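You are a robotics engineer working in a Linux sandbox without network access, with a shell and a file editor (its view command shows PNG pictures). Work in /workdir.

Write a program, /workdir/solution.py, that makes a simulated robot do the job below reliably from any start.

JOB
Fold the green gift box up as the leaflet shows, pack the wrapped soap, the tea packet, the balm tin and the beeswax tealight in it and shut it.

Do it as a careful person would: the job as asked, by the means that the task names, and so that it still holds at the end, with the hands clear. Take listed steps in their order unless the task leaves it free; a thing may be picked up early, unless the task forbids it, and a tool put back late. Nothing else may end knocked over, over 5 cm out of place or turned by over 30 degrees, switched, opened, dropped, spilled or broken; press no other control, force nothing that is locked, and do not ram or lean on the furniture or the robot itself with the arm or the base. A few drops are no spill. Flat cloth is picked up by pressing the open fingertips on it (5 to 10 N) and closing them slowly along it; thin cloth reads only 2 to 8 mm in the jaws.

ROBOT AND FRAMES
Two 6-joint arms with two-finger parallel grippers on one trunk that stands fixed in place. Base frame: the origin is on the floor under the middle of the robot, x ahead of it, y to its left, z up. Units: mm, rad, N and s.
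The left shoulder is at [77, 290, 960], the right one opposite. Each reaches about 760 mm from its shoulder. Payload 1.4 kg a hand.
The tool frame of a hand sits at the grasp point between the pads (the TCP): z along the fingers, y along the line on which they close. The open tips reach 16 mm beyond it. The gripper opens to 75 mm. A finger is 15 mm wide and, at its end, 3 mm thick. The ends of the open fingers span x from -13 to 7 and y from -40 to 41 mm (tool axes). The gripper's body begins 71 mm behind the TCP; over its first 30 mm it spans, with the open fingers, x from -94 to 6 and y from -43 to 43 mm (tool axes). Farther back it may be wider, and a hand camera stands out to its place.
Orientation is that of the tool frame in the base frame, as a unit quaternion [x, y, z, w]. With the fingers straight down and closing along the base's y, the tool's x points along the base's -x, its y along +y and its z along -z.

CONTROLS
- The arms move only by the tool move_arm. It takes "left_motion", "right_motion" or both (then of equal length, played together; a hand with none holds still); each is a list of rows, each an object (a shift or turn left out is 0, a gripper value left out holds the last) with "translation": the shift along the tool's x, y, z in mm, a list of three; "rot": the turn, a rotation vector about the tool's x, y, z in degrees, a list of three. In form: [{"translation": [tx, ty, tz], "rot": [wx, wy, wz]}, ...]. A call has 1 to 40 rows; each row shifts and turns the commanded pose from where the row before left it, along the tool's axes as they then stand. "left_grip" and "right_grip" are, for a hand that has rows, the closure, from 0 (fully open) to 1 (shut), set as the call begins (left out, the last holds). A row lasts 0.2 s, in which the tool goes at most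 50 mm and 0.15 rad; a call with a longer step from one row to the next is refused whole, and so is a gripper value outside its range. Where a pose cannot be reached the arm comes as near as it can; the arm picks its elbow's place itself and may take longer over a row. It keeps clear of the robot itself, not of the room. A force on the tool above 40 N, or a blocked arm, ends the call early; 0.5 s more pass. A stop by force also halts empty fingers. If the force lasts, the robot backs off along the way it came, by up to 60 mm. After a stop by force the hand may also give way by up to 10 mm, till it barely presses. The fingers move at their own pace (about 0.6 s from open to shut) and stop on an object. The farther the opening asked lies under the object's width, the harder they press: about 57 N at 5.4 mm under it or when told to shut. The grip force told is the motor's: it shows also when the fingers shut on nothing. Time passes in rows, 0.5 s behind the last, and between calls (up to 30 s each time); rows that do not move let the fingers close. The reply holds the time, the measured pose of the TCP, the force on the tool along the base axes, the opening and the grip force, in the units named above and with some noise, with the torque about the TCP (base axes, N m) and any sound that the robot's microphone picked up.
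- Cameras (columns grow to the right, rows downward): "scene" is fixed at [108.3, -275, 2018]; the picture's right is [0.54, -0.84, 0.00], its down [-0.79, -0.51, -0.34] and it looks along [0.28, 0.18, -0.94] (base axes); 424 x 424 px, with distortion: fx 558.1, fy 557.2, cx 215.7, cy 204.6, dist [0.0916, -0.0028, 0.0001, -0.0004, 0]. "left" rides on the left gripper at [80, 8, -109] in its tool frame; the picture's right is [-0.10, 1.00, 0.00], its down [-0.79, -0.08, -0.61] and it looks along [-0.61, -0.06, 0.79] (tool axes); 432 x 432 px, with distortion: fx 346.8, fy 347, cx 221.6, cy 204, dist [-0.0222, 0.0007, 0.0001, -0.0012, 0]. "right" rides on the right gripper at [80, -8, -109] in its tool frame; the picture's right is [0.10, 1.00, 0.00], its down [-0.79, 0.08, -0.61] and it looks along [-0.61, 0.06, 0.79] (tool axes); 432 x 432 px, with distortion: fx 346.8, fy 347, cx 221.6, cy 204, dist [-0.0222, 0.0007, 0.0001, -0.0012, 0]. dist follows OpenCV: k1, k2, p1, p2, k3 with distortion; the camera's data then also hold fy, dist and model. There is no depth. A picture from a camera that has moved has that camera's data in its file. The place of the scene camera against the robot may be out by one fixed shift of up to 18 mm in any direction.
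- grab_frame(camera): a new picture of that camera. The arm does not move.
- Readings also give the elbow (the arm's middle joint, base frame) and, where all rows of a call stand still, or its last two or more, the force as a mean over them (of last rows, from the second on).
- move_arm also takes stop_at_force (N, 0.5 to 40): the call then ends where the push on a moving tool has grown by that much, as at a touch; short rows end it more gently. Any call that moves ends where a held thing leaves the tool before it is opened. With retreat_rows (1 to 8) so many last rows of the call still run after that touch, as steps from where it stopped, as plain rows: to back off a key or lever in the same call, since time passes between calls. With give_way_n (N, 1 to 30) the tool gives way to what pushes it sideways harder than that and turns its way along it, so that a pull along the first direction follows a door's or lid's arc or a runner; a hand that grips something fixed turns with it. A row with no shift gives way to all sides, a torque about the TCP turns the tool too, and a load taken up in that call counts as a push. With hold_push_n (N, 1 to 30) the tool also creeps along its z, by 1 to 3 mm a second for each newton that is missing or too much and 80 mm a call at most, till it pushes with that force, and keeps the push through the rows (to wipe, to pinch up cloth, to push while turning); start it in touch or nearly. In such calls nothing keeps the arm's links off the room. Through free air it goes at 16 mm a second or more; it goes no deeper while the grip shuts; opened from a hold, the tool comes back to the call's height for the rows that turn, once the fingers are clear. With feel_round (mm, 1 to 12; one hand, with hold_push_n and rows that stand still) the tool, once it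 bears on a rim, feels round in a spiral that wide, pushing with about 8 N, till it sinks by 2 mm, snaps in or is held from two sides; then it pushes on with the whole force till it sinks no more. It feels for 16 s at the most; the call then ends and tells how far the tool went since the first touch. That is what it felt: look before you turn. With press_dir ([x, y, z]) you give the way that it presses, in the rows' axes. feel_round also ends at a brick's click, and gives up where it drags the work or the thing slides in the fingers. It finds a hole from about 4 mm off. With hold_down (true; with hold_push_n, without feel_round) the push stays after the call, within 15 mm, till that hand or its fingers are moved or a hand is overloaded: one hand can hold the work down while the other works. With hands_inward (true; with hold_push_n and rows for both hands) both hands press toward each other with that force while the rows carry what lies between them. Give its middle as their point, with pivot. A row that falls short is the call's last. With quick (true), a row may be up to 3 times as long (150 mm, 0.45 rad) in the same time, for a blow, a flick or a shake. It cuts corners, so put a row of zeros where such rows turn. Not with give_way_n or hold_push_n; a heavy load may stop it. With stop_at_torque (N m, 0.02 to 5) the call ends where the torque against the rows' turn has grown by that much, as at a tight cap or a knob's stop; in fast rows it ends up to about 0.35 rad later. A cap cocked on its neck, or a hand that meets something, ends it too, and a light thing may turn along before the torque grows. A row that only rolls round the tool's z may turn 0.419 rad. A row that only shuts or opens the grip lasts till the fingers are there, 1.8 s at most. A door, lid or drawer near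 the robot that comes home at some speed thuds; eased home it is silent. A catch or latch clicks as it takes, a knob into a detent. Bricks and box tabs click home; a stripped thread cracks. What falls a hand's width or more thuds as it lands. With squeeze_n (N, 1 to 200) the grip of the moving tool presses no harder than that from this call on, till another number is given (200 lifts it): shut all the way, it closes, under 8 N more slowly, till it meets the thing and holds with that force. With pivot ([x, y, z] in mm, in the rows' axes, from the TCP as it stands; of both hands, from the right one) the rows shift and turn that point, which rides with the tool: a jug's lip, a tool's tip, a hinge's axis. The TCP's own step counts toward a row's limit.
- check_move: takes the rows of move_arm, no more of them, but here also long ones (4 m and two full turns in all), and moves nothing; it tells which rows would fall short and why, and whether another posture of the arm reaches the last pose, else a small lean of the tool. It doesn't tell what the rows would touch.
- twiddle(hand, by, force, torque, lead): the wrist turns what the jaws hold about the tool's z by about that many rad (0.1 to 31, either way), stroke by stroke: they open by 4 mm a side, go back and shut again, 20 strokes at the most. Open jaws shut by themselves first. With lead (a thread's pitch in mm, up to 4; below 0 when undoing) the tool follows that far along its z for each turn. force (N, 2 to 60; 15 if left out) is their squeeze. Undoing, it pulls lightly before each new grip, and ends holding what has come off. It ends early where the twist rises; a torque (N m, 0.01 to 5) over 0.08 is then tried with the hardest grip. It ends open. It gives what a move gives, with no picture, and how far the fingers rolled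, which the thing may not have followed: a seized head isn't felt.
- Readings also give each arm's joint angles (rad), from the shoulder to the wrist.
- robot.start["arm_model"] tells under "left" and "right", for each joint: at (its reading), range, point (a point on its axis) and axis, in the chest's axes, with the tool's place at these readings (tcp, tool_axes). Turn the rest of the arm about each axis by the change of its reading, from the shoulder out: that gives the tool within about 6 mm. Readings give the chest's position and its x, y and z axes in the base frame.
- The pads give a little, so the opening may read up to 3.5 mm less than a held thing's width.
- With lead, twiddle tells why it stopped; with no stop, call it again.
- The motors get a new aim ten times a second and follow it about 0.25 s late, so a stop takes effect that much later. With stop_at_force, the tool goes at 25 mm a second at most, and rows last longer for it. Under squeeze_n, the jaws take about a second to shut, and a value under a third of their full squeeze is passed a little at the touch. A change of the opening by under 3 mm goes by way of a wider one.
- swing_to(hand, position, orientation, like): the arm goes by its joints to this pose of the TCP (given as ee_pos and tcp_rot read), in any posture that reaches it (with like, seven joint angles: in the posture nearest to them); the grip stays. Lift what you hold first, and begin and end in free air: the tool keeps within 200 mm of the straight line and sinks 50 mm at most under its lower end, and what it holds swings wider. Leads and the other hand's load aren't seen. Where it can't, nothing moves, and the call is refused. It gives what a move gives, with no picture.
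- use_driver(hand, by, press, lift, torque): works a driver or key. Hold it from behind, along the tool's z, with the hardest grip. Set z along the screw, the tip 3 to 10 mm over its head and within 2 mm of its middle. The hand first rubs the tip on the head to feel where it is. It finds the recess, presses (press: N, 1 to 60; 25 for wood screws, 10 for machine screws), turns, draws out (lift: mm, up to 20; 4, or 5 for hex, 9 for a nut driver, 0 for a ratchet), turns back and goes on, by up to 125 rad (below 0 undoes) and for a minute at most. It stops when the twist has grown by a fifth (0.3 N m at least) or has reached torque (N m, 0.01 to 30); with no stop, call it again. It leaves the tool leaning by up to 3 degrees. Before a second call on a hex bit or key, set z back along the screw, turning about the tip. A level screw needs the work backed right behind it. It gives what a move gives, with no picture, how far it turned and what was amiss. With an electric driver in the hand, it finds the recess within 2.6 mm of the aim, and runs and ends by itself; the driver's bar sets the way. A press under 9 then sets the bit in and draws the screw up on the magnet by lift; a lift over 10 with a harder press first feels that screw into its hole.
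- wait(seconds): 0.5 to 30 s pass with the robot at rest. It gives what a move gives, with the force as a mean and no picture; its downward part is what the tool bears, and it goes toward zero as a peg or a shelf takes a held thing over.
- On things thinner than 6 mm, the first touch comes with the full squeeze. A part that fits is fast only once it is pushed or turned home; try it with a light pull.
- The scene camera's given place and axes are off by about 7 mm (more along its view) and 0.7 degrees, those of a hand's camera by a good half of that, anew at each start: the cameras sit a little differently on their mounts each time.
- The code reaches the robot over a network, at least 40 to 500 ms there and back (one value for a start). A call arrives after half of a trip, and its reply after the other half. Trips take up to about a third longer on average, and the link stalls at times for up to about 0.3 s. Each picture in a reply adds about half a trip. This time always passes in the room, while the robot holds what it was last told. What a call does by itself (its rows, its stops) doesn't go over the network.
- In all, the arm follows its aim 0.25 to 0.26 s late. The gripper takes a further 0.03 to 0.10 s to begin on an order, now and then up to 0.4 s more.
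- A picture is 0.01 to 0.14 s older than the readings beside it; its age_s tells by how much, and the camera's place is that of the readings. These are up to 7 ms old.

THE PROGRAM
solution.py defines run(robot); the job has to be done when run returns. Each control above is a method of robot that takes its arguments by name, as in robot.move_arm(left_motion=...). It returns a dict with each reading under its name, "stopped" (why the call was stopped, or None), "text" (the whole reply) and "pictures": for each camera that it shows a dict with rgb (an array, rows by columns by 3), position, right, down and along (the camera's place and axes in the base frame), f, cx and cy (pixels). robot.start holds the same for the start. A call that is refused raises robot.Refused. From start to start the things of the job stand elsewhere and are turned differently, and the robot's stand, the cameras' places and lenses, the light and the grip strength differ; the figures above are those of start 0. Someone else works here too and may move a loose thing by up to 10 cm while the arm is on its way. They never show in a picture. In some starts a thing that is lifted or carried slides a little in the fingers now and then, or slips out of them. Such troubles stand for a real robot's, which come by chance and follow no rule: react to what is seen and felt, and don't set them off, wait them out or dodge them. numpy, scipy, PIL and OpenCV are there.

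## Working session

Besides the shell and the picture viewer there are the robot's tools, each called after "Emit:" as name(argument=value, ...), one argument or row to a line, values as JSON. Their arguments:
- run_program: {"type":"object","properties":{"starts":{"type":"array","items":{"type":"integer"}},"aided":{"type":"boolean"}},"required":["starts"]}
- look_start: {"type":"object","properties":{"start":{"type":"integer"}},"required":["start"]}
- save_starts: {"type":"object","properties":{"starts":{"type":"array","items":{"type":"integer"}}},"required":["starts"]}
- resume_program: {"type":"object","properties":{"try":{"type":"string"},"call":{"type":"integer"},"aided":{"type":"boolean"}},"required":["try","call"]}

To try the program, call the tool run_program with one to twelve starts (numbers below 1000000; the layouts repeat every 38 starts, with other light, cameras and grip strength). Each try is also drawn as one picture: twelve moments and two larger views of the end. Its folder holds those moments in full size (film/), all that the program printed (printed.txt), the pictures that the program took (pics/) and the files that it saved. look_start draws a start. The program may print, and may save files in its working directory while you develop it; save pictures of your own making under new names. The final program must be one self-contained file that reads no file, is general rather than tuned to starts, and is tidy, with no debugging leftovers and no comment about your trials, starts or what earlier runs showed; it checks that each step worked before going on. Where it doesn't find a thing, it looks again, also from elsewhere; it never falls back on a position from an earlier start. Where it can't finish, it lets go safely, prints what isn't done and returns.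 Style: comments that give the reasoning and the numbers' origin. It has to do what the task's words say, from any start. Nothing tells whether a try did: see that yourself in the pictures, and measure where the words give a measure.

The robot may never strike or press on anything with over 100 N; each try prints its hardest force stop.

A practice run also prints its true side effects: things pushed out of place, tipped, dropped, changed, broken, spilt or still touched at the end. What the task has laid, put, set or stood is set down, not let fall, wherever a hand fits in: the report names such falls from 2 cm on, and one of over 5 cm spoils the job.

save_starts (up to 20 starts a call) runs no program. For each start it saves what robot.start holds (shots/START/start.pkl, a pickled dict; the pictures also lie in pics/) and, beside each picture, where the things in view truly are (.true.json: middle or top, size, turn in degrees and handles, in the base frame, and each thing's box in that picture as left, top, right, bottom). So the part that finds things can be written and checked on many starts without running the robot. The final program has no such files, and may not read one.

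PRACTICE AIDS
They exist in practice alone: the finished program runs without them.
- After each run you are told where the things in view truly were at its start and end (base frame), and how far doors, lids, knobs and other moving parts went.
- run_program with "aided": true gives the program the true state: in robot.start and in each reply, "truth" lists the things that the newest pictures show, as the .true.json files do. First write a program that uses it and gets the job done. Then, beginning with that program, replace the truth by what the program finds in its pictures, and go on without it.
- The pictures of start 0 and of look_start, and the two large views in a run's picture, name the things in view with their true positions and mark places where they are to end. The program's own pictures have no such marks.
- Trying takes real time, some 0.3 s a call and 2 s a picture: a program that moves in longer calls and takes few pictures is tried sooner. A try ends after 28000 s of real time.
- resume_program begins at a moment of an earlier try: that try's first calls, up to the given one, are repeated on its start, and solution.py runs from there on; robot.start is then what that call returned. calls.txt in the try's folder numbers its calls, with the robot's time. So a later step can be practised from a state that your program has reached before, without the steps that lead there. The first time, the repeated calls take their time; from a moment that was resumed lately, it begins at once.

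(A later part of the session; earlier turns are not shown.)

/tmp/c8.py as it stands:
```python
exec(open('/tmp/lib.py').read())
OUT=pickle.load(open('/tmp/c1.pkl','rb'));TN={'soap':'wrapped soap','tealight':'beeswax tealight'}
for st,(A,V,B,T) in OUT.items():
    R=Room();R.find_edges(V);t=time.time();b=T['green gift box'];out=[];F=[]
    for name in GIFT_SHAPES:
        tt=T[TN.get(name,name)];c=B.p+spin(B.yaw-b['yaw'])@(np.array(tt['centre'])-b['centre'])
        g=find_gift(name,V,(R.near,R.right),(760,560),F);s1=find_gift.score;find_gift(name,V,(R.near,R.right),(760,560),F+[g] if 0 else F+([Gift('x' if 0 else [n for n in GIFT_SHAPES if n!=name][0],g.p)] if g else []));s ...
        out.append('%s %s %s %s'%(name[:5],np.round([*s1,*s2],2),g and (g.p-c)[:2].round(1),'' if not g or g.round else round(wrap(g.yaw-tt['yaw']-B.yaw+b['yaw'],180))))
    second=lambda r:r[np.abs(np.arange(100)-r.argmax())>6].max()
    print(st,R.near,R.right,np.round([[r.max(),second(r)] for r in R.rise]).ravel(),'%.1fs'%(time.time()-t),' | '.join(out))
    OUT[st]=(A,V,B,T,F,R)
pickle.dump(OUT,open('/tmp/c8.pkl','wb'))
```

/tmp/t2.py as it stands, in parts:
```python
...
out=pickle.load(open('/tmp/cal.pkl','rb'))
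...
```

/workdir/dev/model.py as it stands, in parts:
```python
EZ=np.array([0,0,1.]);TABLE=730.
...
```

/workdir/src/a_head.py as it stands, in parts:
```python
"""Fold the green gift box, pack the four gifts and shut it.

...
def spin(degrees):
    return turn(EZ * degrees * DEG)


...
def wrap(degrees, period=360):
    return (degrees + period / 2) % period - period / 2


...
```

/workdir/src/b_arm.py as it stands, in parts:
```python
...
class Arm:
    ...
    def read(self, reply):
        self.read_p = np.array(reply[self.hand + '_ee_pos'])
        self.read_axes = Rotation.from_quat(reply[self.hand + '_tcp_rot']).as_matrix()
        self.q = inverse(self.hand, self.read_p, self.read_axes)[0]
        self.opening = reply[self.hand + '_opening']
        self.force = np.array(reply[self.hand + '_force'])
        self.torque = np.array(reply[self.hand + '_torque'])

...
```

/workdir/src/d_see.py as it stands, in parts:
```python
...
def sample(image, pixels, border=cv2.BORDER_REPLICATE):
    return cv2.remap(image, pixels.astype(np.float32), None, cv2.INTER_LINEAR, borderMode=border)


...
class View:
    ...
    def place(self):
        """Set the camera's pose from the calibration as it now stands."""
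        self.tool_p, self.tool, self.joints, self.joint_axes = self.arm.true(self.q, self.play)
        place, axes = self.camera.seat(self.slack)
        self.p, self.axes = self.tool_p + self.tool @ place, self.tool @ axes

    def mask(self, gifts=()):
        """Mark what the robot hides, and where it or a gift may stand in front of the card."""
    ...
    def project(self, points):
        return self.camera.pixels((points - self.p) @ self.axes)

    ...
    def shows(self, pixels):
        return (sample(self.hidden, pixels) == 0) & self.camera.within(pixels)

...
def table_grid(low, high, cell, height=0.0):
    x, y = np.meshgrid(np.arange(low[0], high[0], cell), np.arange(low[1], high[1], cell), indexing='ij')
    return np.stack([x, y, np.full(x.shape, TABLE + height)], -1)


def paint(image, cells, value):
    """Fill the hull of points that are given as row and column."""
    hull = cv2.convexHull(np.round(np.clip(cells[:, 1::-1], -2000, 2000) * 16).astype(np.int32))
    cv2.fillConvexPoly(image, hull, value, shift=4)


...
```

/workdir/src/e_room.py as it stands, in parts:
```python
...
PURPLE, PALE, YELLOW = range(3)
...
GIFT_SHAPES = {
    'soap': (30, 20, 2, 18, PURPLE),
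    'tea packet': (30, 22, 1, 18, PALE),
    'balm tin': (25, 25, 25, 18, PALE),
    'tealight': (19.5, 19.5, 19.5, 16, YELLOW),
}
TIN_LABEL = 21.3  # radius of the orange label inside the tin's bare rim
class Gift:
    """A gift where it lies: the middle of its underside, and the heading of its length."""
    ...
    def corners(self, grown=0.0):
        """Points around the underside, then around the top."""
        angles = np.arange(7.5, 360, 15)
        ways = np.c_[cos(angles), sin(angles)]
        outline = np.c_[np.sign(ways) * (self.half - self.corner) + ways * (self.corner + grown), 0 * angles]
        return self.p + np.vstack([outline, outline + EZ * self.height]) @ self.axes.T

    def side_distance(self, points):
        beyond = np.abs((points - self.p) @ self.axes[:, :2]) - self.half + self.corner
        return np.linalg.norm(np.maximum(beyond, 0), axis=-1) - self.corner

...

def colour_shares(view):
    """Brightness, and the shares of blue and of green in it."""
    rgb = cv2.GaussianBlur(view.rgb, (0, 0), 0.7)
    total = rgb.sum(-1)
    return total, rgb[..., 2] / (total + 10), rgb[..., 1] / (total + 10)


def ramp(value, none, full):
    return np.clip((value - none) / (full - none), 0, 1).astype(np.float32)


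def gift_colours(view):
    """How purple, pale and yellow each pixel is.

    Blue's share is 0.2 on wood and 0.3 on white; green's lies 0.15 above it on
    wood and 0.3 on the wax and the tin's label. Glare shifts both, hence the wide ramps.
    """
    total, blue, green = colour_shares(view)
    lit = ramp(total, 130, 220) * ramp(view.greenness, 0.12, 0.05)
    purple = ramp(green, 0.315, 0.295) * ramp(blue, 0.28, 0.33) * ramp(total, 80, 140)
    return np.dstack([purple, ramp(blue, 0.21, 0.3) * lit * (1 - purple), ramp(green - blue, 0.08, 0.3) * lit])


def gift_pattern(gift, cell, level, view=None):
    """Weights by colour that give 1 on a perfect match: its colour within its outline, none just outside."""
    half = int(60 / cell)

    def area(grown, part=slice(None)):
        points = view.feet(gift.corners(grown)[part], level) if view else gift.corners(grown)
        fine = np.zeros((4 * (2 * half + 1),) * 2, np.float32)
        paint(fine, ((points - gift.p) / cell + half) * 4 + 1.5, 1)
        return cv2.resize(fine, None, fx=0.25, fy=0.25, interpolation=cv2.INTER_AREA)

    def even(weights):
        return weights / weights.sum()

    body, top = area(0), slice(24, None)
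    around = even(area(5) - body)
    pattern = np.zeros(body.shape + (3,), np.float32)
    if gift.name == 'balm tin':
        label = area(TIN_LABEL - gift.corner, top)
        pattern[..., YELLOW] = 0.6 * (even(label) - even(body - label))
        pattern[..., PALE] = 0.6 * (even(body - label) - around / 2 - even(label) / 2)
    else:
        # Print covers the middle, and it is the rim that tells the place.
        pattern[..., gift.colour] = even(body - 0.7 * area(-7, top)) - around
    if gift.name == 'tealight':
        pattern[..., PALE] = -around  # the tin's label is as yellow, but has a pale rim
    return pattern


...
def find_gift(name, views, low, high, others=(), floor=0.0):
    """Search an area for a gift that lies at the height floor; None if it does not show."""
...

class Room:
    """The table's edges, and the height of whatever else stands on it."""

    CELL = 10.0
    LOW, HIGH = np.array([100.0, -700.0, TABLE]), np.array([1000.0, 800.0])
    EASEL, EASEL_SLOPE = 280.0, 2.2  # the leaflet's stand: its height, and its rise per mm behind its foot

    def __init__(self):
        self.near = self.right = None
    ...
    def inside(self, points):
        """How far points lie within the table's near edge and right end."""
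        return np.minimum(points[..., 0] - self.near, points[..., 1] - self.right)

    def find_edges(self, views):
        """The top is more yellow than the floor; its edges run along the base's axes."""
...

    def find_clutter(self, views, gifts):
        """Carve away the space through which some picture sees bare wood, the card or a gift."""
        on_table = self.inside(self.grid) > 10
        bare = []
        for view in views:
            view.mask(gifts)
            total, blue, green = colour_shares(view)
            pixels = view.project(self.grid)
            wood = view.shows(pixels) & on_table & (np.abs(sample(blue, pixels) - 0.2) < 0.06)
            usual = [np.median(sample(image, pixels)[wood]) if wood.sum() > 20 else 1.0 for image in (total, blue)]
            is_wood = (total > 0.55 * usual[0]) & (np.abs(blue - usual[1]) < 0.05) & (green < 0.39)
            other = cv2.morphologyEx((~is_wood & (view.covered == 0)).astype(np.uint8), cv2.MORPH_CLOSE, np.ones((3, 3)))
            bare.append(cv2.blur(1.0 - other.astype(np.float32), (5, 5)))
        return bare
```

View /tmp/m.png

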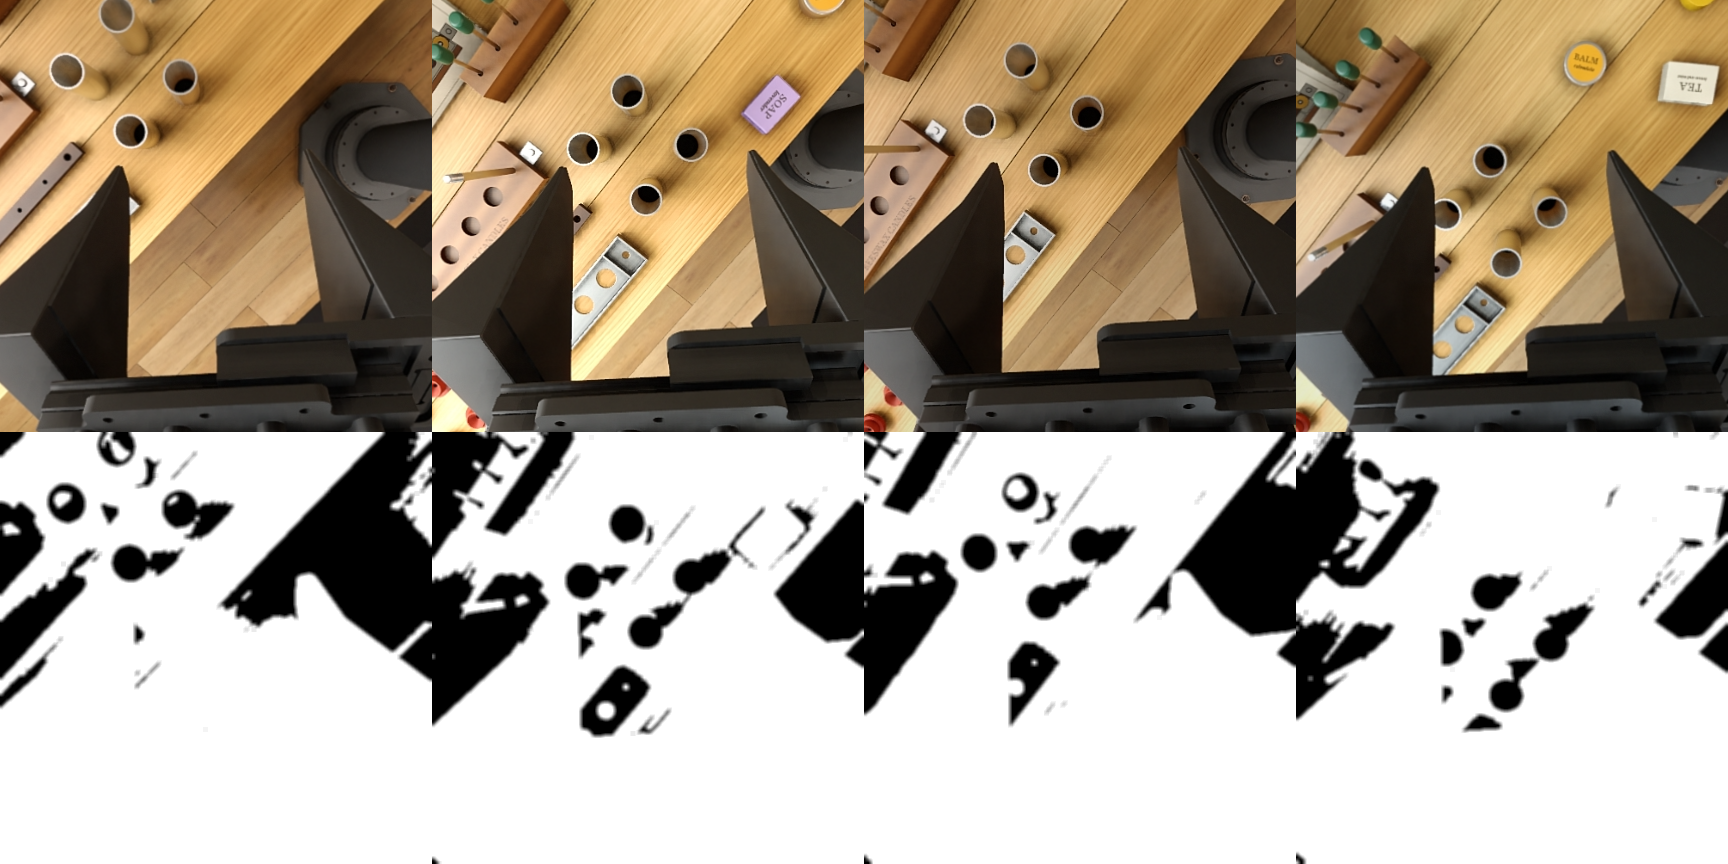

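```bash
cd /workdir; python3 - <<'E'
s=open('src/e_room.py').read()
s=s.replace("pattern[..., PALE] = -around  # the tin's label is as yellow, but has a pale rim","# The tin's label is as yellow, but has a pale rim.\n        pattern[..., PALE] = 0.7 * (even(area(12) - area(8)) - even(area(6) - area(2)))")
a=s.index("    def find_clutter")
s=s[:a]+'''    def carve(self, views, gifts):
        """Find what stands on the table: the space through which no picture sees wood, the card or a gift."""
        on_table = self.inside(self.grid) > 10
        bare = []
        for view in views:
            view.mask(gifts)
            total, blue, green = colour_shares(view)
            pixels = view.project(self.grid)
            wood = view.shows(pixels) & on_table & (np.abs(sample(blue, pixels) - 0.2) < 0.06)
            usual = [np.median(sample(image, pixels)[wood]) if wood.sum() > 20 else 1.0 for image in (total, blue)]
            is_wood = (total > 0.35 * usual[0]) & (np.abs(blue - usual[1]) < 0.05) & (green < 0.39)
            bare.append(cv2.blur((is_wood | (view.covered > 0)).astype(np.float32), (5, 5)))

        def solid(height, explained):
            """Cells at this height that some picture shows, and cells that one shows to be empty."""
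            seen = empty = False
            for view, image in zip(views, bare):
                points = self.grid + EZ * height
                pixels, feet = view.project(points), view.feet(points)
                cells = np.moveaxis((feet - self.LOW)[..., :2] / self.CELL, -1, 0)
                shown = view.shows(pixels) & (self.inside(feet) > 10)
                clear = (sample(image, pixels) > 0.8) | self.card_at(feet)
                seen = seen | shown & ~ndimage.map_coordinates(explained, cells, order=0, mode='nearest')
                empty = empty | shown & clear
            return seen, empty

        return solid

'''
open('src/e_room.py','w').write(s)
s=open('/tmp/c8.py').read()
s=s.replace("s1=find_gift.score;find_gift(","s1=find_gift.score;g2=find_gift(").replace("out.append('%s %s %s %s'%(name[:5],","out.append('%s %s %s %s'%(name[:5]+str(g2 and g2.p[:2].round()),")
open('/tmp/c8.py','w').write(s)
E
python3 /tmp/c8.py | cut -c 30-
```

```text
 1.] 7.1s soapNone [0.58 0.68 0.13 0.13] [-2.5  1. ] 1 | tea p[534. 566.] [0.56 0.65 0.27 0.28] [-2.   2.5] 1 | balm None [0.37 0.37 0.19 0.22] [-0.9  2.8]  | tealiNone [0.28 0.34 0.21 0.2 ] [-4.7 -0.7] 
 1.] 7.6s soap[300. 187.] [0.67 0.72 0.26 0.3 ] [-0.3  0.4] 0 | tea p[320. 490.] [0.46 0.65 0.42 0.46] [0.6 1.6] 0 | balm None [0.41 0.62 0.16 0.17] [-0.6  0.4]  | tealiNone [0.22 0.26 0.22 0.26] None 
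 1.] 6.8s soapNone [0.62 0.75 0.14 0.14] [-1.9  2.5] 0 | tea p[384. 498.] [0.51 0.67 0.41 0.48] [-0.7  3.8] 0 | balm None [0.38 0.51 0.15 0.16] [-0.7  0.9]  | tealiNone [0.21 0.24 0.21 0.24] None 
0.] 8.2s soapNone [0.58 0.72 0.11 0.11] [-0.6  0.4] 0 | tea pNone [0.51 0.75 0.33 0.28] [-2.2  1.2] 0 | balm None [0.41 0.55 0.19 0.23] [-0.4  2.6]  | tealiNone [0.33 0.39 0.2  0.2 ] [-0.7 -0.1] 
 0.] 6.8s soapNone [0.56 0.69 0.23 0.24] [3.  1.1] -1 | tea p[468. 549.] [0.39 0.5  0.37 0.36] [3.8 1.2] 0 | balm None [0.53 0.62 0.13 0.19] [3.6 0.4]  | tealiNone [0.22 0.37 0.2  0.21] [ 2.5 -2. ] 
 0.] 7.1s soapNone [0.54 0.72 0.11 0.13] [1.9 1.4] 0 | tea p[576. 112.] [0.5  0.66 0.28 0.29] [2.5 1.4] 0 | balm None [0.45 0.41 0.23 0.27] [-0.1  1.7]  | tealiNone [0.35 0.41 0.16 0.16] [2.2 0.8] 
 0.] 7.0s soapNone [0.52 0.75 0.12 0.15] [-1.7  1.6] 1 | tea p[ 656. -202.] [0.56 0.63 0.28 0.41] [-3.2  1.3] 0 | balm [448. 394.] [0.37 0.65 0.25 0.28] [-2.3 -0.6]  | tealiNone [0.42 0.46 0.21 0.12] [-3.   2.2] 
 0.] 6.6s soapNone [0.39 0.73 0.15 0.25] [ 4.8 -0.9] 0 | tea p[ 699. -433.] [0.49 0.63 0.38 0.38] [2.9 2.1] 0 | balm None [0.43 0.68 0.24 0.27] [0.6 0.2]  | tealiNone [0.37 0.43 0.2  0.16] [ 1.9 -1.1] 
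```

```bash
cd /workdir; python3 - <<'E'
s=open('src/e_room.py').read()
a=s.index("def colour_shares");b=s.index("class Room")
s=s[:a]+'''def colour_shares(view):
    """Brightness, and the shares of red, green and blue in it."""
    rgb = cv2.GaussianBlur(view.rgb, (0, 0), 0.7)
    total = rgb.sum(-1)
    return total, *np.moveaxis(rgb, -1, 0) / (total + 10)


def ramp(value, none, full):
    return np.clip((value - none) / (full - none), 0, 1).astype(np.float32)


def gift_colours(view):
    """How purple, pale and yellow each pixel is.

    Blue's share is 0.2 on wood and 0.3 on white; the yellow measure is 0.12 on
    wood and 0.24 on wax. Glare shifts both, hence the wide ramps.
    """
    total, red, green, blue = colour_shares(view)
    lit = ramp(total, 130, 220) * ramp(view.greenness, 0.12, 0.05)
    purple = ramp(green, 0.315, 0.295) * ramp(blue, 0.28, 0.33) * ramp(total, 80, 140)
    yellow = ramp(green - blue - 0.6 * (red - green), 0.05, 0.24)
    return np.dstack([purple, ramp(blue, 0.21, 0.3) * lit * (1 - purple), yellow * lit])


def gift_pattern(gift, cell, level, view=None):
    """Weights by colour that give 1 on a perfect match: its colour within its outline, none just outside."""
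    half = int(50 / cell)

    def area(grown, part=slice(None)):
        points = view.feet(gift.corners(grown)[part], level) if view else gift.corners(grown)
        fine = np.zeros((4 * (2 * half + 1),) * 2, np.float32)
        paint(fine, ((points - gift.p) / cell + half) * 4 + 1.5, 1)
        return cv2.resize(fine, None, fx=0.25, fy=0.25, interpolation=cv2.INTER_AREA)

    def even(weights):
        return weights / weights.sum()

    body, top = area(0), slice(24, None)
    around = even(area(5) - body)
    pattern = np.zeros(body.shape + (3,), np.float32)
    if gift.name == 'balm tin':
        label = area(TIN_LABEL - gift.corner, top)
        pattern[..., YELLOW] = 0.6 * (even(label) - even(body - label))
        pattern[..., PALE] = 0.6 * (even(body - label) - around / 2 - even(label) / 2)
    else:
        # Print covers the middle, and it is the rim that tells the place.
        pattern[..., gift.colour] = even(body - 0.6 * area(-7, top)) - around
    if gift.name == 'tealight':
        # The tin's label is nearly as yellow, but has a pale rim.
        pattern[..., PALE] = 0.7 * (even(area(12) - area(8)) - even(area(6) - area(2)))
    return pattern


def match_gift(gift, views, low, high, cell, yaws):
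    """Places over an area, the gift's best match at each, and the heading among yaws that gives it.

    On coarse cells the views are merged; on fine ones each has its own outline, sides and all.
    """
    fine, half = cell < 2, int(50 / cell)
    level = gift.p[2] - TABLE + gift.height * (1 if fine else 0.6)
    grid = table_grid(low - half * cell, high + (half + 0.5) * cell, cell, level)
    places = grid[half:-half, half:-half] - EZ * (level + TABLE - gift.p[2])
    layers = []
    for view, colours in views:
        pixels = view.project(grid)
        shown = view.shows(pixels).astype(np.float32)
        if shown[half:-half, half:-half].any():
            layers.append((view, shown, sample(colours, pixels) * shown[..., None]))
    if layers and not fine:
        count = sum(shown for _, shown, _ in layers)
        layers = [(None, np.minimum(count, 1), sum(layer[2] for layer in layers) / np.maximum(count, 1)[..., None])]
    scores = []
    for yaw in yaws:
        total = weight = np.zeros(places.shape[:2])
        for view, shown, colours in layers:
            pattern = gift_pattern(Gift(gift.name, gift.p, yaw), cell, level, view)
            extent = np.abs(pattern).sum(-1)
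            share = ramp(cv2.matchTemplate(shown, extent / extent.sum(), cv2.TM_CCORR), 0.6, 1)
            total, weight = total + share * cv2.matchTemplate(colours, pattern, cv2.TM_CCORR), weight + share
        scores.append(total / (weight + 0.15))
    return places.reshape(-1, 3), np.max(scores, 0).ravel(), np.array(yaws)[np.argmax(scores, 0).ravel()]


def weakest_side(gift, views):
    """Contrast across the poorest quarter of a gift's outline. A corner of some larger thing has none there."""
    inset, colour = (TIN_LABEL - gift.corner, YELLOW) if gift.name == 'balm tin' else (0, gift.colour)
    total, count = np.zeros(48), np.zeros(48)
    for view, colours in views:
        outline = gift.corners(inset)[24 * bool(inset):]
        hull = cv2.convexHull(view.feet(outline, gift.p[2] - TABLE)[:, :2].astype(np.float32))[:, 0] - gift.p[:2]
        middle = (hull.min(0) + hull.max(0)) / 2
        ways = np.c_[cos(np.arange(48) * 7.5), sin(np.arange(48) * 7.5)]
        normals = (np.roll(hull, -1, 0) - hull) @ [[0, -1], [1, 0]]
        radii = 1 / (ways @ normals.T / (((hull - middle) * normals).sum(1) + 1e-9)).max(1)
        pixels = view.project(gift.p + np.stack([np.c_[middle + ways * (radii[:, None] + d), 0 * radii] for d in (-2.5, 2.5)]))
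        shown = view.shows(pixels).all(0)
        inner, outer = sample(colours, pixels)[..., colour]
        total, count = total + shown * (inner - outer), count + shown
    total, count = (ndimage.uniform_filter1d(a, 12, mode='wrap') for a in (total, count))
    return (total / (count + 0.1)).min()


def find_gift(name, views, low, high, others=(), floor=0.0):
    """Search an area for a gift that lies at the height floor; None if it does not show."""
    views = [(view, gift_colours(view)) for view in views]
    gift = Gift(name, [0, 0, TABLE + floor])
    steps = np.arange(1) if gift.round else np.arange(-3, 4)
    places, scores, yaws = match_gift(gift, views, np.array(low[:2], float), np.array(high[:2], float), 3.0,
                                      [0] if gift.round else range(0, 180, 15))
    for other in others:
        scores *= (other.name == name) | (other.side_distance(places) > 5)
    best = 0.4, None
    find_gift.score = []  #DBG
    for _ in range(3):
        k = scores.argmax()
        if scores[k] < 0.12 or best[0] > 1.0:
            break
        gift = Gift(name, places[k], yaws[k])
        scores *= np.linalg.norm(places - gift.p, axis=1) > 30
        for reach, cell, step in ((9, 1.5, 5), (3, 1.0, 1.5)):
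            near, match, turned = match_gift(gift, views, gift.p[:2] - reach, gift.p[:2] + reach, cell, gift.yaw + step * steps)
            gift = Gift(name, near[match.argmax()], turned[match.argmax()])
        side = weakest_side(gift, views)
        find_gift.score.append((round(match.max(), 2), round(side, 2)))  #DBG
        if side > 0.08 and match.max() + side > best[0]:
            best = match.max() + side, gift
    return best[1]


'''+s[b:]
s=s.replace("total, blue, green = colour_shares(view)\n            pixels","total, _, green, blue = colour_shares(view)\n            pixels")
open('src/e_room.py','w').write(s)
E
cat > /tmp/c8.py <<'E'
exec(open('/tmp/lib.py').read().replace('XX',''))
exec(open('src/e_room.py').read().replace('best[0] > 1.0','0'))
OUT=pickle.load(open('/tmp/c1.pkl','rb'));TN={'soap':'wrapped soap','tealight':'beeswax tealight'}
for st,(A,V,B,T) in OUT.items():
    R=Room();R.find_edges(V);t=time.time();b=T['green gift box'];out=[];F=[]
    for name in GIFT_SHAPES:
        tt=T[TN.get(name,name)];c=B.p+spin(B.yaw-b['yaw'])@(np.array(tt['centre'])-b['centre'])
        g=find_gift(name,V,(R.near,R.right),(760,560),F);F+=[g]*bool(g)
        out.append('%s %s %s %s'%(name[:4],' '.join('%.2f/%.2f'%x for x in find_gift.score).replace('0.','.'),g and (g.p-c)[:2].round(),'' if not g or g.round else round(wrap(g.yaw-tt['yaw']-B.yaw+b['yaw'],180))))
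    print(st,'%.1fs'%(time.time()-t),' | '.join(out))
    OUT[st]=(A,V,B,T,F,R)
pickle.dump(OUT,open('/tmp/c8.pkl','wb'))
E
python3 /tmp/c8.py
```

```text
24 4.6s soap .70/.56 .38/.00 .37/.00 [-2.  1.] 1 | tea  .67/.40 .28/-.03 .28/-.00 [-2.  2.] 1 | balm .33/.40 .33/.42 [-296. -108.]  | teal .25/.03 .15/-.00 .16/-.00 None 
35 4.9s soap .74/.81 .38/.00 .37/.00 [-0.  0.] 0 | tea  .66/.53 .47/.04 .31/.00 [1. 2.] 0 | balm .56/.31 .27/.31 .16/.00 [-1.  0.]  | teal .40/.30 .28/-.02 .19/-.00 [-2.  1.] 
33 5.1s soap .78/.62 .36/.00 .40/.00 [-2.  2.] 0 | tea  .68/.69 .49/.02 .34/.00 [-1.  4.] 0 | balm .45/.28 .25/.31 [-1.  1.]  | teal .39/.34 .16/-.03 .18/.01 [-3.  0.] 
3 5.5s soap .74/.40 .38/.00 .40/.00 [-1.  0.] 0 | tea  .75/.69 .30/-.01 .33/-.02 [-2.  1.] 0 | balm .51/.34 .28/.32 .17/.01 [-0.  3.]  | teal .46/.23 .18/.01 .15/-.01 [-1. -0.] 
25 5.1s soap .71/.58 .31/.00 .38/.00 [3. 1.] -1 | tea  .52/.33 .36/-.04 .35/.04 [4. 1.] -1 | balm .56/.46 .25/.23 [4. 0.]  | teal .49/.35 .18/.05 .11/-.00 [ 3. -3.] 
29 5.1s soap .74/.47 .41/.00 [2. 0.] 0 | tea  .68/.39 .30/.00 .28/-.00 [3. 1.] 0 | balm .37/.32 .34/.41 [171. -21.]  | teal .18/.03 .18/.01 .17/-.02 None 
30 5.6s soap .76/.32 .40/-.00 .33/.00 [-2.  2.] 1 | tea  .65/.37 .42/.00 .28/-.01 [-3.  1.] 0 | balm .62/.39 .34/.33 .07/.05 [-2. -1.]  | teal .54/.41 .12/-.01 .18/.02 [-3.  2.] 
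28 5.1s soap .74/.11 .33/.00 .30/.00 [ 5. -1.] 0 | tea  .64/.66 .39/-.02 .45/.01 [3. 2.] 0 | balm .66/.27 .30/.47 [1. 0.]  | teal .48/.44 .13/-.00 .20/.05 [ 2. -1.] 
```

```bash
cd /workdir; ls; wc -l src/*.py dev/*.py; cat mk2.sh; cat src/a_head.py src/b_arm.py
```

```text
__pycache__
dev
keep
mk.sh
mk2.sh
mont.py
pics
res.py
runs
shots
solution.py
src
start0
txt.py
    75 src/a_head.py
   243 src/b_arm.py
   141 src/c_box.py
   308 src/d_see.py
   240 src/e_room.py
    36 dev/bot0.py
   125 dev/bot1.py
    39 dev/br.py
     1 dev/cal0.py
    19 dev/cam.py
    34 dev/col.py
    14 dev/e1.py
    37 dev/e10.py
    32 dev/e11.py
    53 dev/e12.py
    17 dev/e13.py
    36 dev/e14.py
    35 dev/e15.py
    19 dev/e16.py
    16 dev/e17.py
    29 dev/e2.py
    13 dev/e3.py
    19 dev/e4.py
    27 dev/e5.py
    35 dev/e6.py
    30 dev/e7.py
    34 dev/e8.py
    33 dev/e9.py
    30 dev/f1.py
    21 dev/f2.py
    23 dev/f3.py
     5 dev/fakex.py
    49 dev/fit0.py
    55 dev/kin.py
    46 dev/model.py
    36 dev/off.py
    64 dev/plan.py
     1 dev/res.py
   192 dev/rig.py
    38 dev/s1.py
   287 dev/skills.py
  2587 total
#!/bin/bash
# usage: mk2.sh [final]   builds solution.py from src
cd /workdir; cat src/[a-y]_*.py > /tmp/all.py
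if [ "$1" = final ]; then grep -v '#DBG' /tmp/all.py > solution.py; else cat /tmp/all.py src/z_*.py > solution.py; fi
python3 -m py_compile solution.py
"""Fold the green gift box, pack the four gifts and shut it.

The blank is the one known shape in view, so the hand cameras and the soft arms
are first calibrated on it. After that the program keeps a model of the box (its
place and the angle of every crease), fits it to new pictures after each step,
and goes on only when the fit shows that the step has worked.

Units: mm and N; joint angles in rad; crease angles, headings and leans in degrees.
"""
from itertools import product

import cv2
import numpy as np
from scipy import ndimage
from scipy.optimize import brentq
from scipy.spatial import cKDTree
from scipy.spatial.distance import cdist
from scipy.spatial.transform import Rotation
import pickle, time  #DBG
np.set_printoptions(precision=1, suppress=True, linewidth=200)  #DBG

DEG = np.pi / 180
EX, EY, EZ = np.eye(3)
ZERO = np.zeros(3)
TABLE = 730.0  # height of the work top; the calibration takes up what it is out by


class Trouble(Exception):
    """A step cannot be done, or has not worked."""


def unit(v):
    v = np.asarray(v, float)
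    return v / np.linalg.norm(v, axis=-1, keepdims=True)


def cross(a, b):
    """Cross product of two plain vectors, without numpy's overhead."""
    return np.array([a[1] * b[2] - a[2] * b[1], a[2] * b[0] - a[0] * b[2], a[0] * b[1] - a[1] * b[0]])


def turn(vector):
    """Rotation matrix of a rotation vector (rad)."""
    return cv2.Rodrigues(np.asarray(vector, float))[0]


def turn_between(a, b):
    """Rotation vector that takes the axes a to the axes b, in the axes a."""
    return Rotation.from_matrix(a.T @ b).as_rotvec()


def spin(degrees):
    return turn(EZ * degrees * DEG)


def heading(v):
    return np.arctan2(v[1], v[0]) / DEG


def wrap(degrees, period=360):
    return (degrees + period / 2) % period - period / 2


def sin(degrees):
    return np.sin(degrees * DEG)


def cos(degrees):
    return np.cos(degrees * DEG)


def blend(first, last, steps):
    """Even steps from first (left out) to last."""
    return np.linspace(np.array(first, float), np.array(last, float), steps + 1)[1:]

# ---------------------------------------------------------------- the arms

HANDS = ('left', 'right')
OTHER = {'left': 'right', 'right': 'left'}
SIDE = {'left': 1.0, 'right': -1.0}

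# Joints, links and ranges as robot.start["arm_model"] gives them. The third of
# the seven joint readings never moves.
MOVING = [0, 1, 3, 4, 5, 6]
Q_MIN = np.array([-2.583, -1.536, 0.24, -1.536, 0.035, -2.059])
Q_MAX = np.array([3.019, 2.059, 3.054, 1.536, 3.107, 2.059])
UPPER_ARM, FOREARM, CRANK = 264.0, np.hypot(245, 60), np.arctan2(245, 60) - np.pi / 2
WRIST = np.array([44, 0, 166.3])  # the TCP seen from the wrist, tool axes
TIP = np.array([0, 0, 16.0])

# How the joints give, from comparing commands, readings and pictures: the
# motors' stiffness (N m/rad), the lag that friction leaves behind a command,
# the play between motor and link, and the links' sag (rad per N m of weight).
STIFFNESS = np.array([80, 80, 80, 10, 10, 10.0])
LAG = np.array([8, 22, 18, 15, 16, 16]) * 1e-3
PLAY = np.array([0.2, 0.1, 0.02, 0.05, 0.13, 0.11]) * DEG
SAG = np.array([0, 0.05, 0, 0.4, 0.3, 0]) * DEG


def shoulder(hand):
    return np.array([60, 300 * SIDE[hand], 960.0])


def forward(hand, q):
    """TCP, tool axes, and a point on each joint's axis with its direction."""
    side = SIDE[hand]
    plane = turn(-side * q[0] * EZ)
    pitch = q[1] + q[2] + q[3]
    points = [shoulder(hand)]
    for length, angle in ((20, np.pi / 2), (UPPER_ARM, q[1]), (FOREARM, q[1] + q[2] + CRANK), (74, pitch)):
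        points.append(points[-1] + length * (plane[:, 0] * np.sin(angle) + EZ * np.cos(angle)))
    pitched = plane @ turn(pitch * EY)
    tool = pitched @ turn(-side * (q[4] - np.pi / 2) * EX) @ turn(-side * q[5] * EZ)
    axes = [-side * EZ, plane[:, 1], plane[:, 1], plane[:, 1], -side * pitched[:, 0], -side * tool[:, 2]]
    return points[-1] + tool @ WRIST, tool, np.array(points + points[-1:]), np.array(axes)


def inverse(hand, p, tool):
    """Joint angles for one pose or an array of poses (elbow up).

    Also gives the reach left over (in 100 mm) and the joints' points and axes.
    """
    side, origin = SIDE[hand], shoulder(hand)
    wrist = p - tool @ WRIST - origin
    yaw = np.arctan2(wrist[..., 1], wrist[..., 0])
    out = np.stack([np.cos(yaw), np.sin(yaw), 0 * yaw], -1)
    across = np.stack([-np.sin(yaw), np.cos(yaw), 0 * yaw], -1)
    m0, m1, m2 = (out[..., None] * tool).sum(-2), (across[..., None] * tool).sum(-2), tool[..., 2, :]
    swing = np.arcsin(np.clip(-m1[..., 2], -1, 1))
    pitch = np.arctan2(m0[..., 2], m2[..., 2]) % (2 * np.pi)
    c, s = np.cos(pitch), np.sin(pitch)
    roll = np.arctan2(np.cos(swing) * m1[..., 0] + np.sin(swing) * (s * m0[..., 0] + c * m2[..., 0]),
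                      c * m0[..., 0] - s * m2[..., 0])
    r, z = np.hypot(wrist[..., 0], wrist[..., 1]) - 20 - 74 * s, wrist[..., 2] - 74 * c
    span = np.hypot(r, z)
    elbow = np.arccos(np.clip((span ** 2 - UPPER_ARM ** 2 - FOREARM ** 2) / (2 * UPPER_ARM * FOREARM), -1, 1))
    lift = np.arctan2(r, z) - np.arctan2(FOREARM * np.sin(elbow), UPPER_ARM + FOREARM * np.cos(elbow))
    q = np.stack([-side * yaw, lift, elbow - CRANK, pitch - lift - elbow + CRANK,
                  np.pi / 2 - side * swing, -side * roll], -1)

    def along(angle):
        return out * np.sin(angle)[..., None] + EZ * np.cos(angle)[..., None]

    points = np.stack([0 * out, 20 * out, 20 * out + UPPER_ARM * along(lift),
                       wrist - 74 * along(pitch), wrist, wrist], -2) + origin
    axes = np.stack([0 * out - side * EZ, across, across, across,
                     -side * along(pitch + np.pi / 2), -side * tool[..., 2]], -2)
    return q, (512 - span) / 100, points, axes


def weight_torques(hand, q):
    """Torque of the arm's own weight on each joint (N m); masses fitted to the sag."""
    _, tool, points, axes = forward(hand, q)
    masses = np.array([1.47, 0.98, 0.47, 0.4, 0.75]) * 9.81e-3
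    centres = np.vstack([(points[1:4] + points[2:5]) / 2, points[4] + tool[:, 2] * 20, points[4] + tool @ [5, 0, 80]])
    levers = centres[None] - points[:, None]
    carried = np.arange(1, 6)[None] >= np.arange(6)[:, None]
    return ((levers[..., 0] * axes[:, 1:2] - levers[..., 1] * axes[:, :1]) * carried) @ masses


def strain(levers, axes, lead):
    """Share of the allowed lead of the command over the joints that a push uses.

    The robot calls the arm blocked when the wrist's pitch trails by about 0.13
    rad, another joint by 0.18 rad or the tool by 140 mm; friction takes its part.
    """
    shift = np.linalg.norm((levers * lead[..., None]).sum(-2), axis=-1)
    twist = np.linalg.norm((axes * lead[..., None]).sum(-2), axis=-1)
    return np.max([np.abs(lead[..., 3]) / 0.108, np.abs(lead).max(-1) / 0.15, shift / 102, twist / 0.29], 0)


def hand_balls(hand, opening):
    """The hand as balls (x, y, z, radius) in the tool frame."""
    parts = [((-12, 0, -72, 20), (-76, 0, -72, 20), 4), ((-44, 0, -100, 32), (-44, 0, -166, 32), 4),
             ((80, 8 * SIDE[hand], -109, 20),) * 2 + (1,), ((60, 6 * SIDE[hand], -107, 10), (0, 0, -105, 10), 4)]
    for k in (1, -1):
        parts += [((0, k * (opening / 2 + 2), 11, 5), (-3, k * (opening / 2 + 7), -45, 12), 6),
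                  ((-12, k * (opening / 2 + 3), 2, 5), (-80, k * (opening / 2 + 10), -58, 14), 7),
                  ((-12, k * 44, -72, 18), (-76, k * 44, -72, 18), 4)]
    return np.vstack([np.linspace(*part) for part in parts])


# The fingers' ends are there to touch the card and the table; all else keeps off.
ENDS = np.r_[hand_balls('left', 0)[:, 2] >= -15, [False] * 10]


def ball_gap(a, b):
    return (cdist(a[:, :3], b[:, :3]) - a[:, 3:] - b[:, 3]).min()


class Pose:
    """Where a point of the tool is to be, with what axes, and how it is to push."""

    def __init__(self, place, axes, point=TIP, force=ZERO, second=None):
        self.axes, self.point = axes, np.asarray(point, float)
        self.p = np.asarray(place, float) - axes @ self.point
        self.pushes = [(self.point, force)] + ([second] if second else [])

    @property
    def place(self):
        return self.p + self.axes @ self.point

    def moved(self, shift):
        return Pose(self.place + shift, self.axes, self.point)


class Arm:
    """One arm: its readings, its calibration and the command it was last given."""

    def __init__(self, hand, start):
        self.hand, self.origin = hand, shoulder(hand)
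        # Found by the calibration: the joints' zeros, then shift and turn of
        # the shoulder, then shift and turn of the camera on its mount.
        self.errors = np.zeros(18)
        self.holding = None
        self.read(start)
        self.forget_command()

    def read(self, reply):
        self.read_p = np.array(reply[self.hand + '_ee_pos'])
        self.read_axes = Rotation.from_quat(reply[self.hand + '_tcp_rot']).as_matrix()
        self.q = inverse(self.hand, self.read_p, self.read_axes)[0]
        self.opening = reply[self.hand + '_opening']
        self.force = np.array(reply[self.hand + '_force'])
        self.torque = np.array(reply[self.hand + '_torque'])

    def forget_command(self):
        """After a stop the robot's command is where the arm stands."""
        self.command, self.aim = self.q.copy(), self.q.copy()
        self.way, self.trim = np.zeros(6), np.zeros(6)

    def lean_on_play(self):
        """Which side of its play each joint lies on: its motor has last pulled toward the command."""
        return np.clip((self.q - self.command) / (0.6 * LAG), -1, 1)

    def true(self, q, play=0):
        """As forward(), for where the arm truly is at the readings q."""
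        p, tool, points, axes = forward(self.hand, q + self.errors[:6] + SAG * weight_torques(self.hand, q) + PLAY * play)
        tilt = turn(self.errors[9:12])
        return self.to_room(p), tilt @ tool, self.to_room(points), axes @ tilt.T

    def to_room(self, points):
        return self.origin + (points - self.origin) @ turn(self.errors[9:12]).T + self.errors[6:9]

    def pose(self):
        p, tool = self.true(self.q, self.lean_on_play())[:2]
        return Pose(p, tool, ZERO)

    def aimed_pose(self):
        p, tool = self.true(self.aim)[:2]
        return Pose(p, tool, ZERO)

    def where(self, point):
        """Where a point of the tool truly is."""
        pose = self.pose()
        return pose.p + pose.axes @ point

    def solve(self, p, tool):
        """Readings at which the tool is at these true poses (sag aside), and the room to the joints' stops."""
        tilt = turn(self.errors[9:12])
        links, reach, points, axes = inverse(self.hand, self.origin + (p - self.origin - self.errors[6:9]) @ tilt,
                                             tilt.T @ tool)
        q = links - self.errors[:6]
        room = np.minimum(np.minimum(q, links) - Q_MIN, Q_MAX - np.maximum(q, links)).min(-1)
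        return q, np.minimum(room, reach), self.to_room(points), axes

    def balls(self, p, tool, points, opening):
        """The hand and the forearm as balls, for one pose or an array of poses."""
        hand = hand_balls(self.hand, opening)
        t = np.linspace(0, 1, 7)[:, None]
        elbow, cuff, wrist = (points[..., None, k, :] for k in (2, 3, 4))
        centres = np.concatenate([hand[:, :3] @ np.swapaxes(tool, -1, -2) + p[..., None, :],
                                  wrist + (cuff - wrist) * t[::3], cuff + (elbow - cuff) * t], -2)
        radii = np.broadcast_to(np.r_[hand[:, 3], [34] * 3, [36] * 7], centres.shape[:-1])
        return np.concatenate([centres, radii[..., None]], -1)

    def balls_at(self, q, opening):
        return self.balls(*self.true(q)[:3], opening)

    def balls_now(self):
        return self.balls_at(self.q, self.opening)

    def target(self, pose):
        """Joint readings for a pose, and the lead beyond them that makes its push."""
        axes = pose.axes
        for _ in range(20):
            q, room, points, joint_axes = self.solve(pose.place - axes @ pose.point, axes)
            if room >= 0.04:
                break
            # At the edge of the range, keep the point and lean the hand outward.
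            axes = turn(unit(cross(pose.place - self.origin, EZ)) * DEG) @ axes
        else:
            raise Trouble('the %s arm cannot reach %s' % (self.hand, pose.place.round()))
        p = pose.place - axes @ pose.point
        lead = sum(np.cross(joint_axes, p + axes @ point - points) @ force for point, force in pose.pushes)
        lead = lead / 1000 / STIFFNESS
        lead /= max(1, strain(np.cross(joint_axes, p - points), joint_axes, lead))
        return np.r_[q - SAG * weight_torques(self.hand, q), lead]

    def rows(self, targets):
        """Rows for move_arm. Each joint is led by its friction's lag, the way it is going."""
        rows = []
        p0, tool0 = forward(self.hand, self.command)[:2]
        for target in targets:
            self.way = np.clip(self.way + (target[:6] - self.aim) / 0.002, -1, 1)
            self.aim = target[:6]
            command = np.clip(self.aim + (LAG + PLAY) * self.way + self.trim + target[6:], Q_MIN + 0.03, Q_MAX - 0.03)
            while True:
                p, tool = forward(self.hand, command)[:2]
                rotation = turn_between(tool0, tool)
                excess = max(np.linalg.norm(p - p0) / 49, np.linalg.norm(rotation) / 0.147)
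                if excess <= 1:
                    break
                command = self.command + (command - self.command) * 0.98 / excess
            rows.append({'translation': (tool0.T @ (p - p0)).tolist(), 'rot': (rotation / DEG).tolist()})
            self.command, p0, tool0 = command, p, tool
        return rows
```

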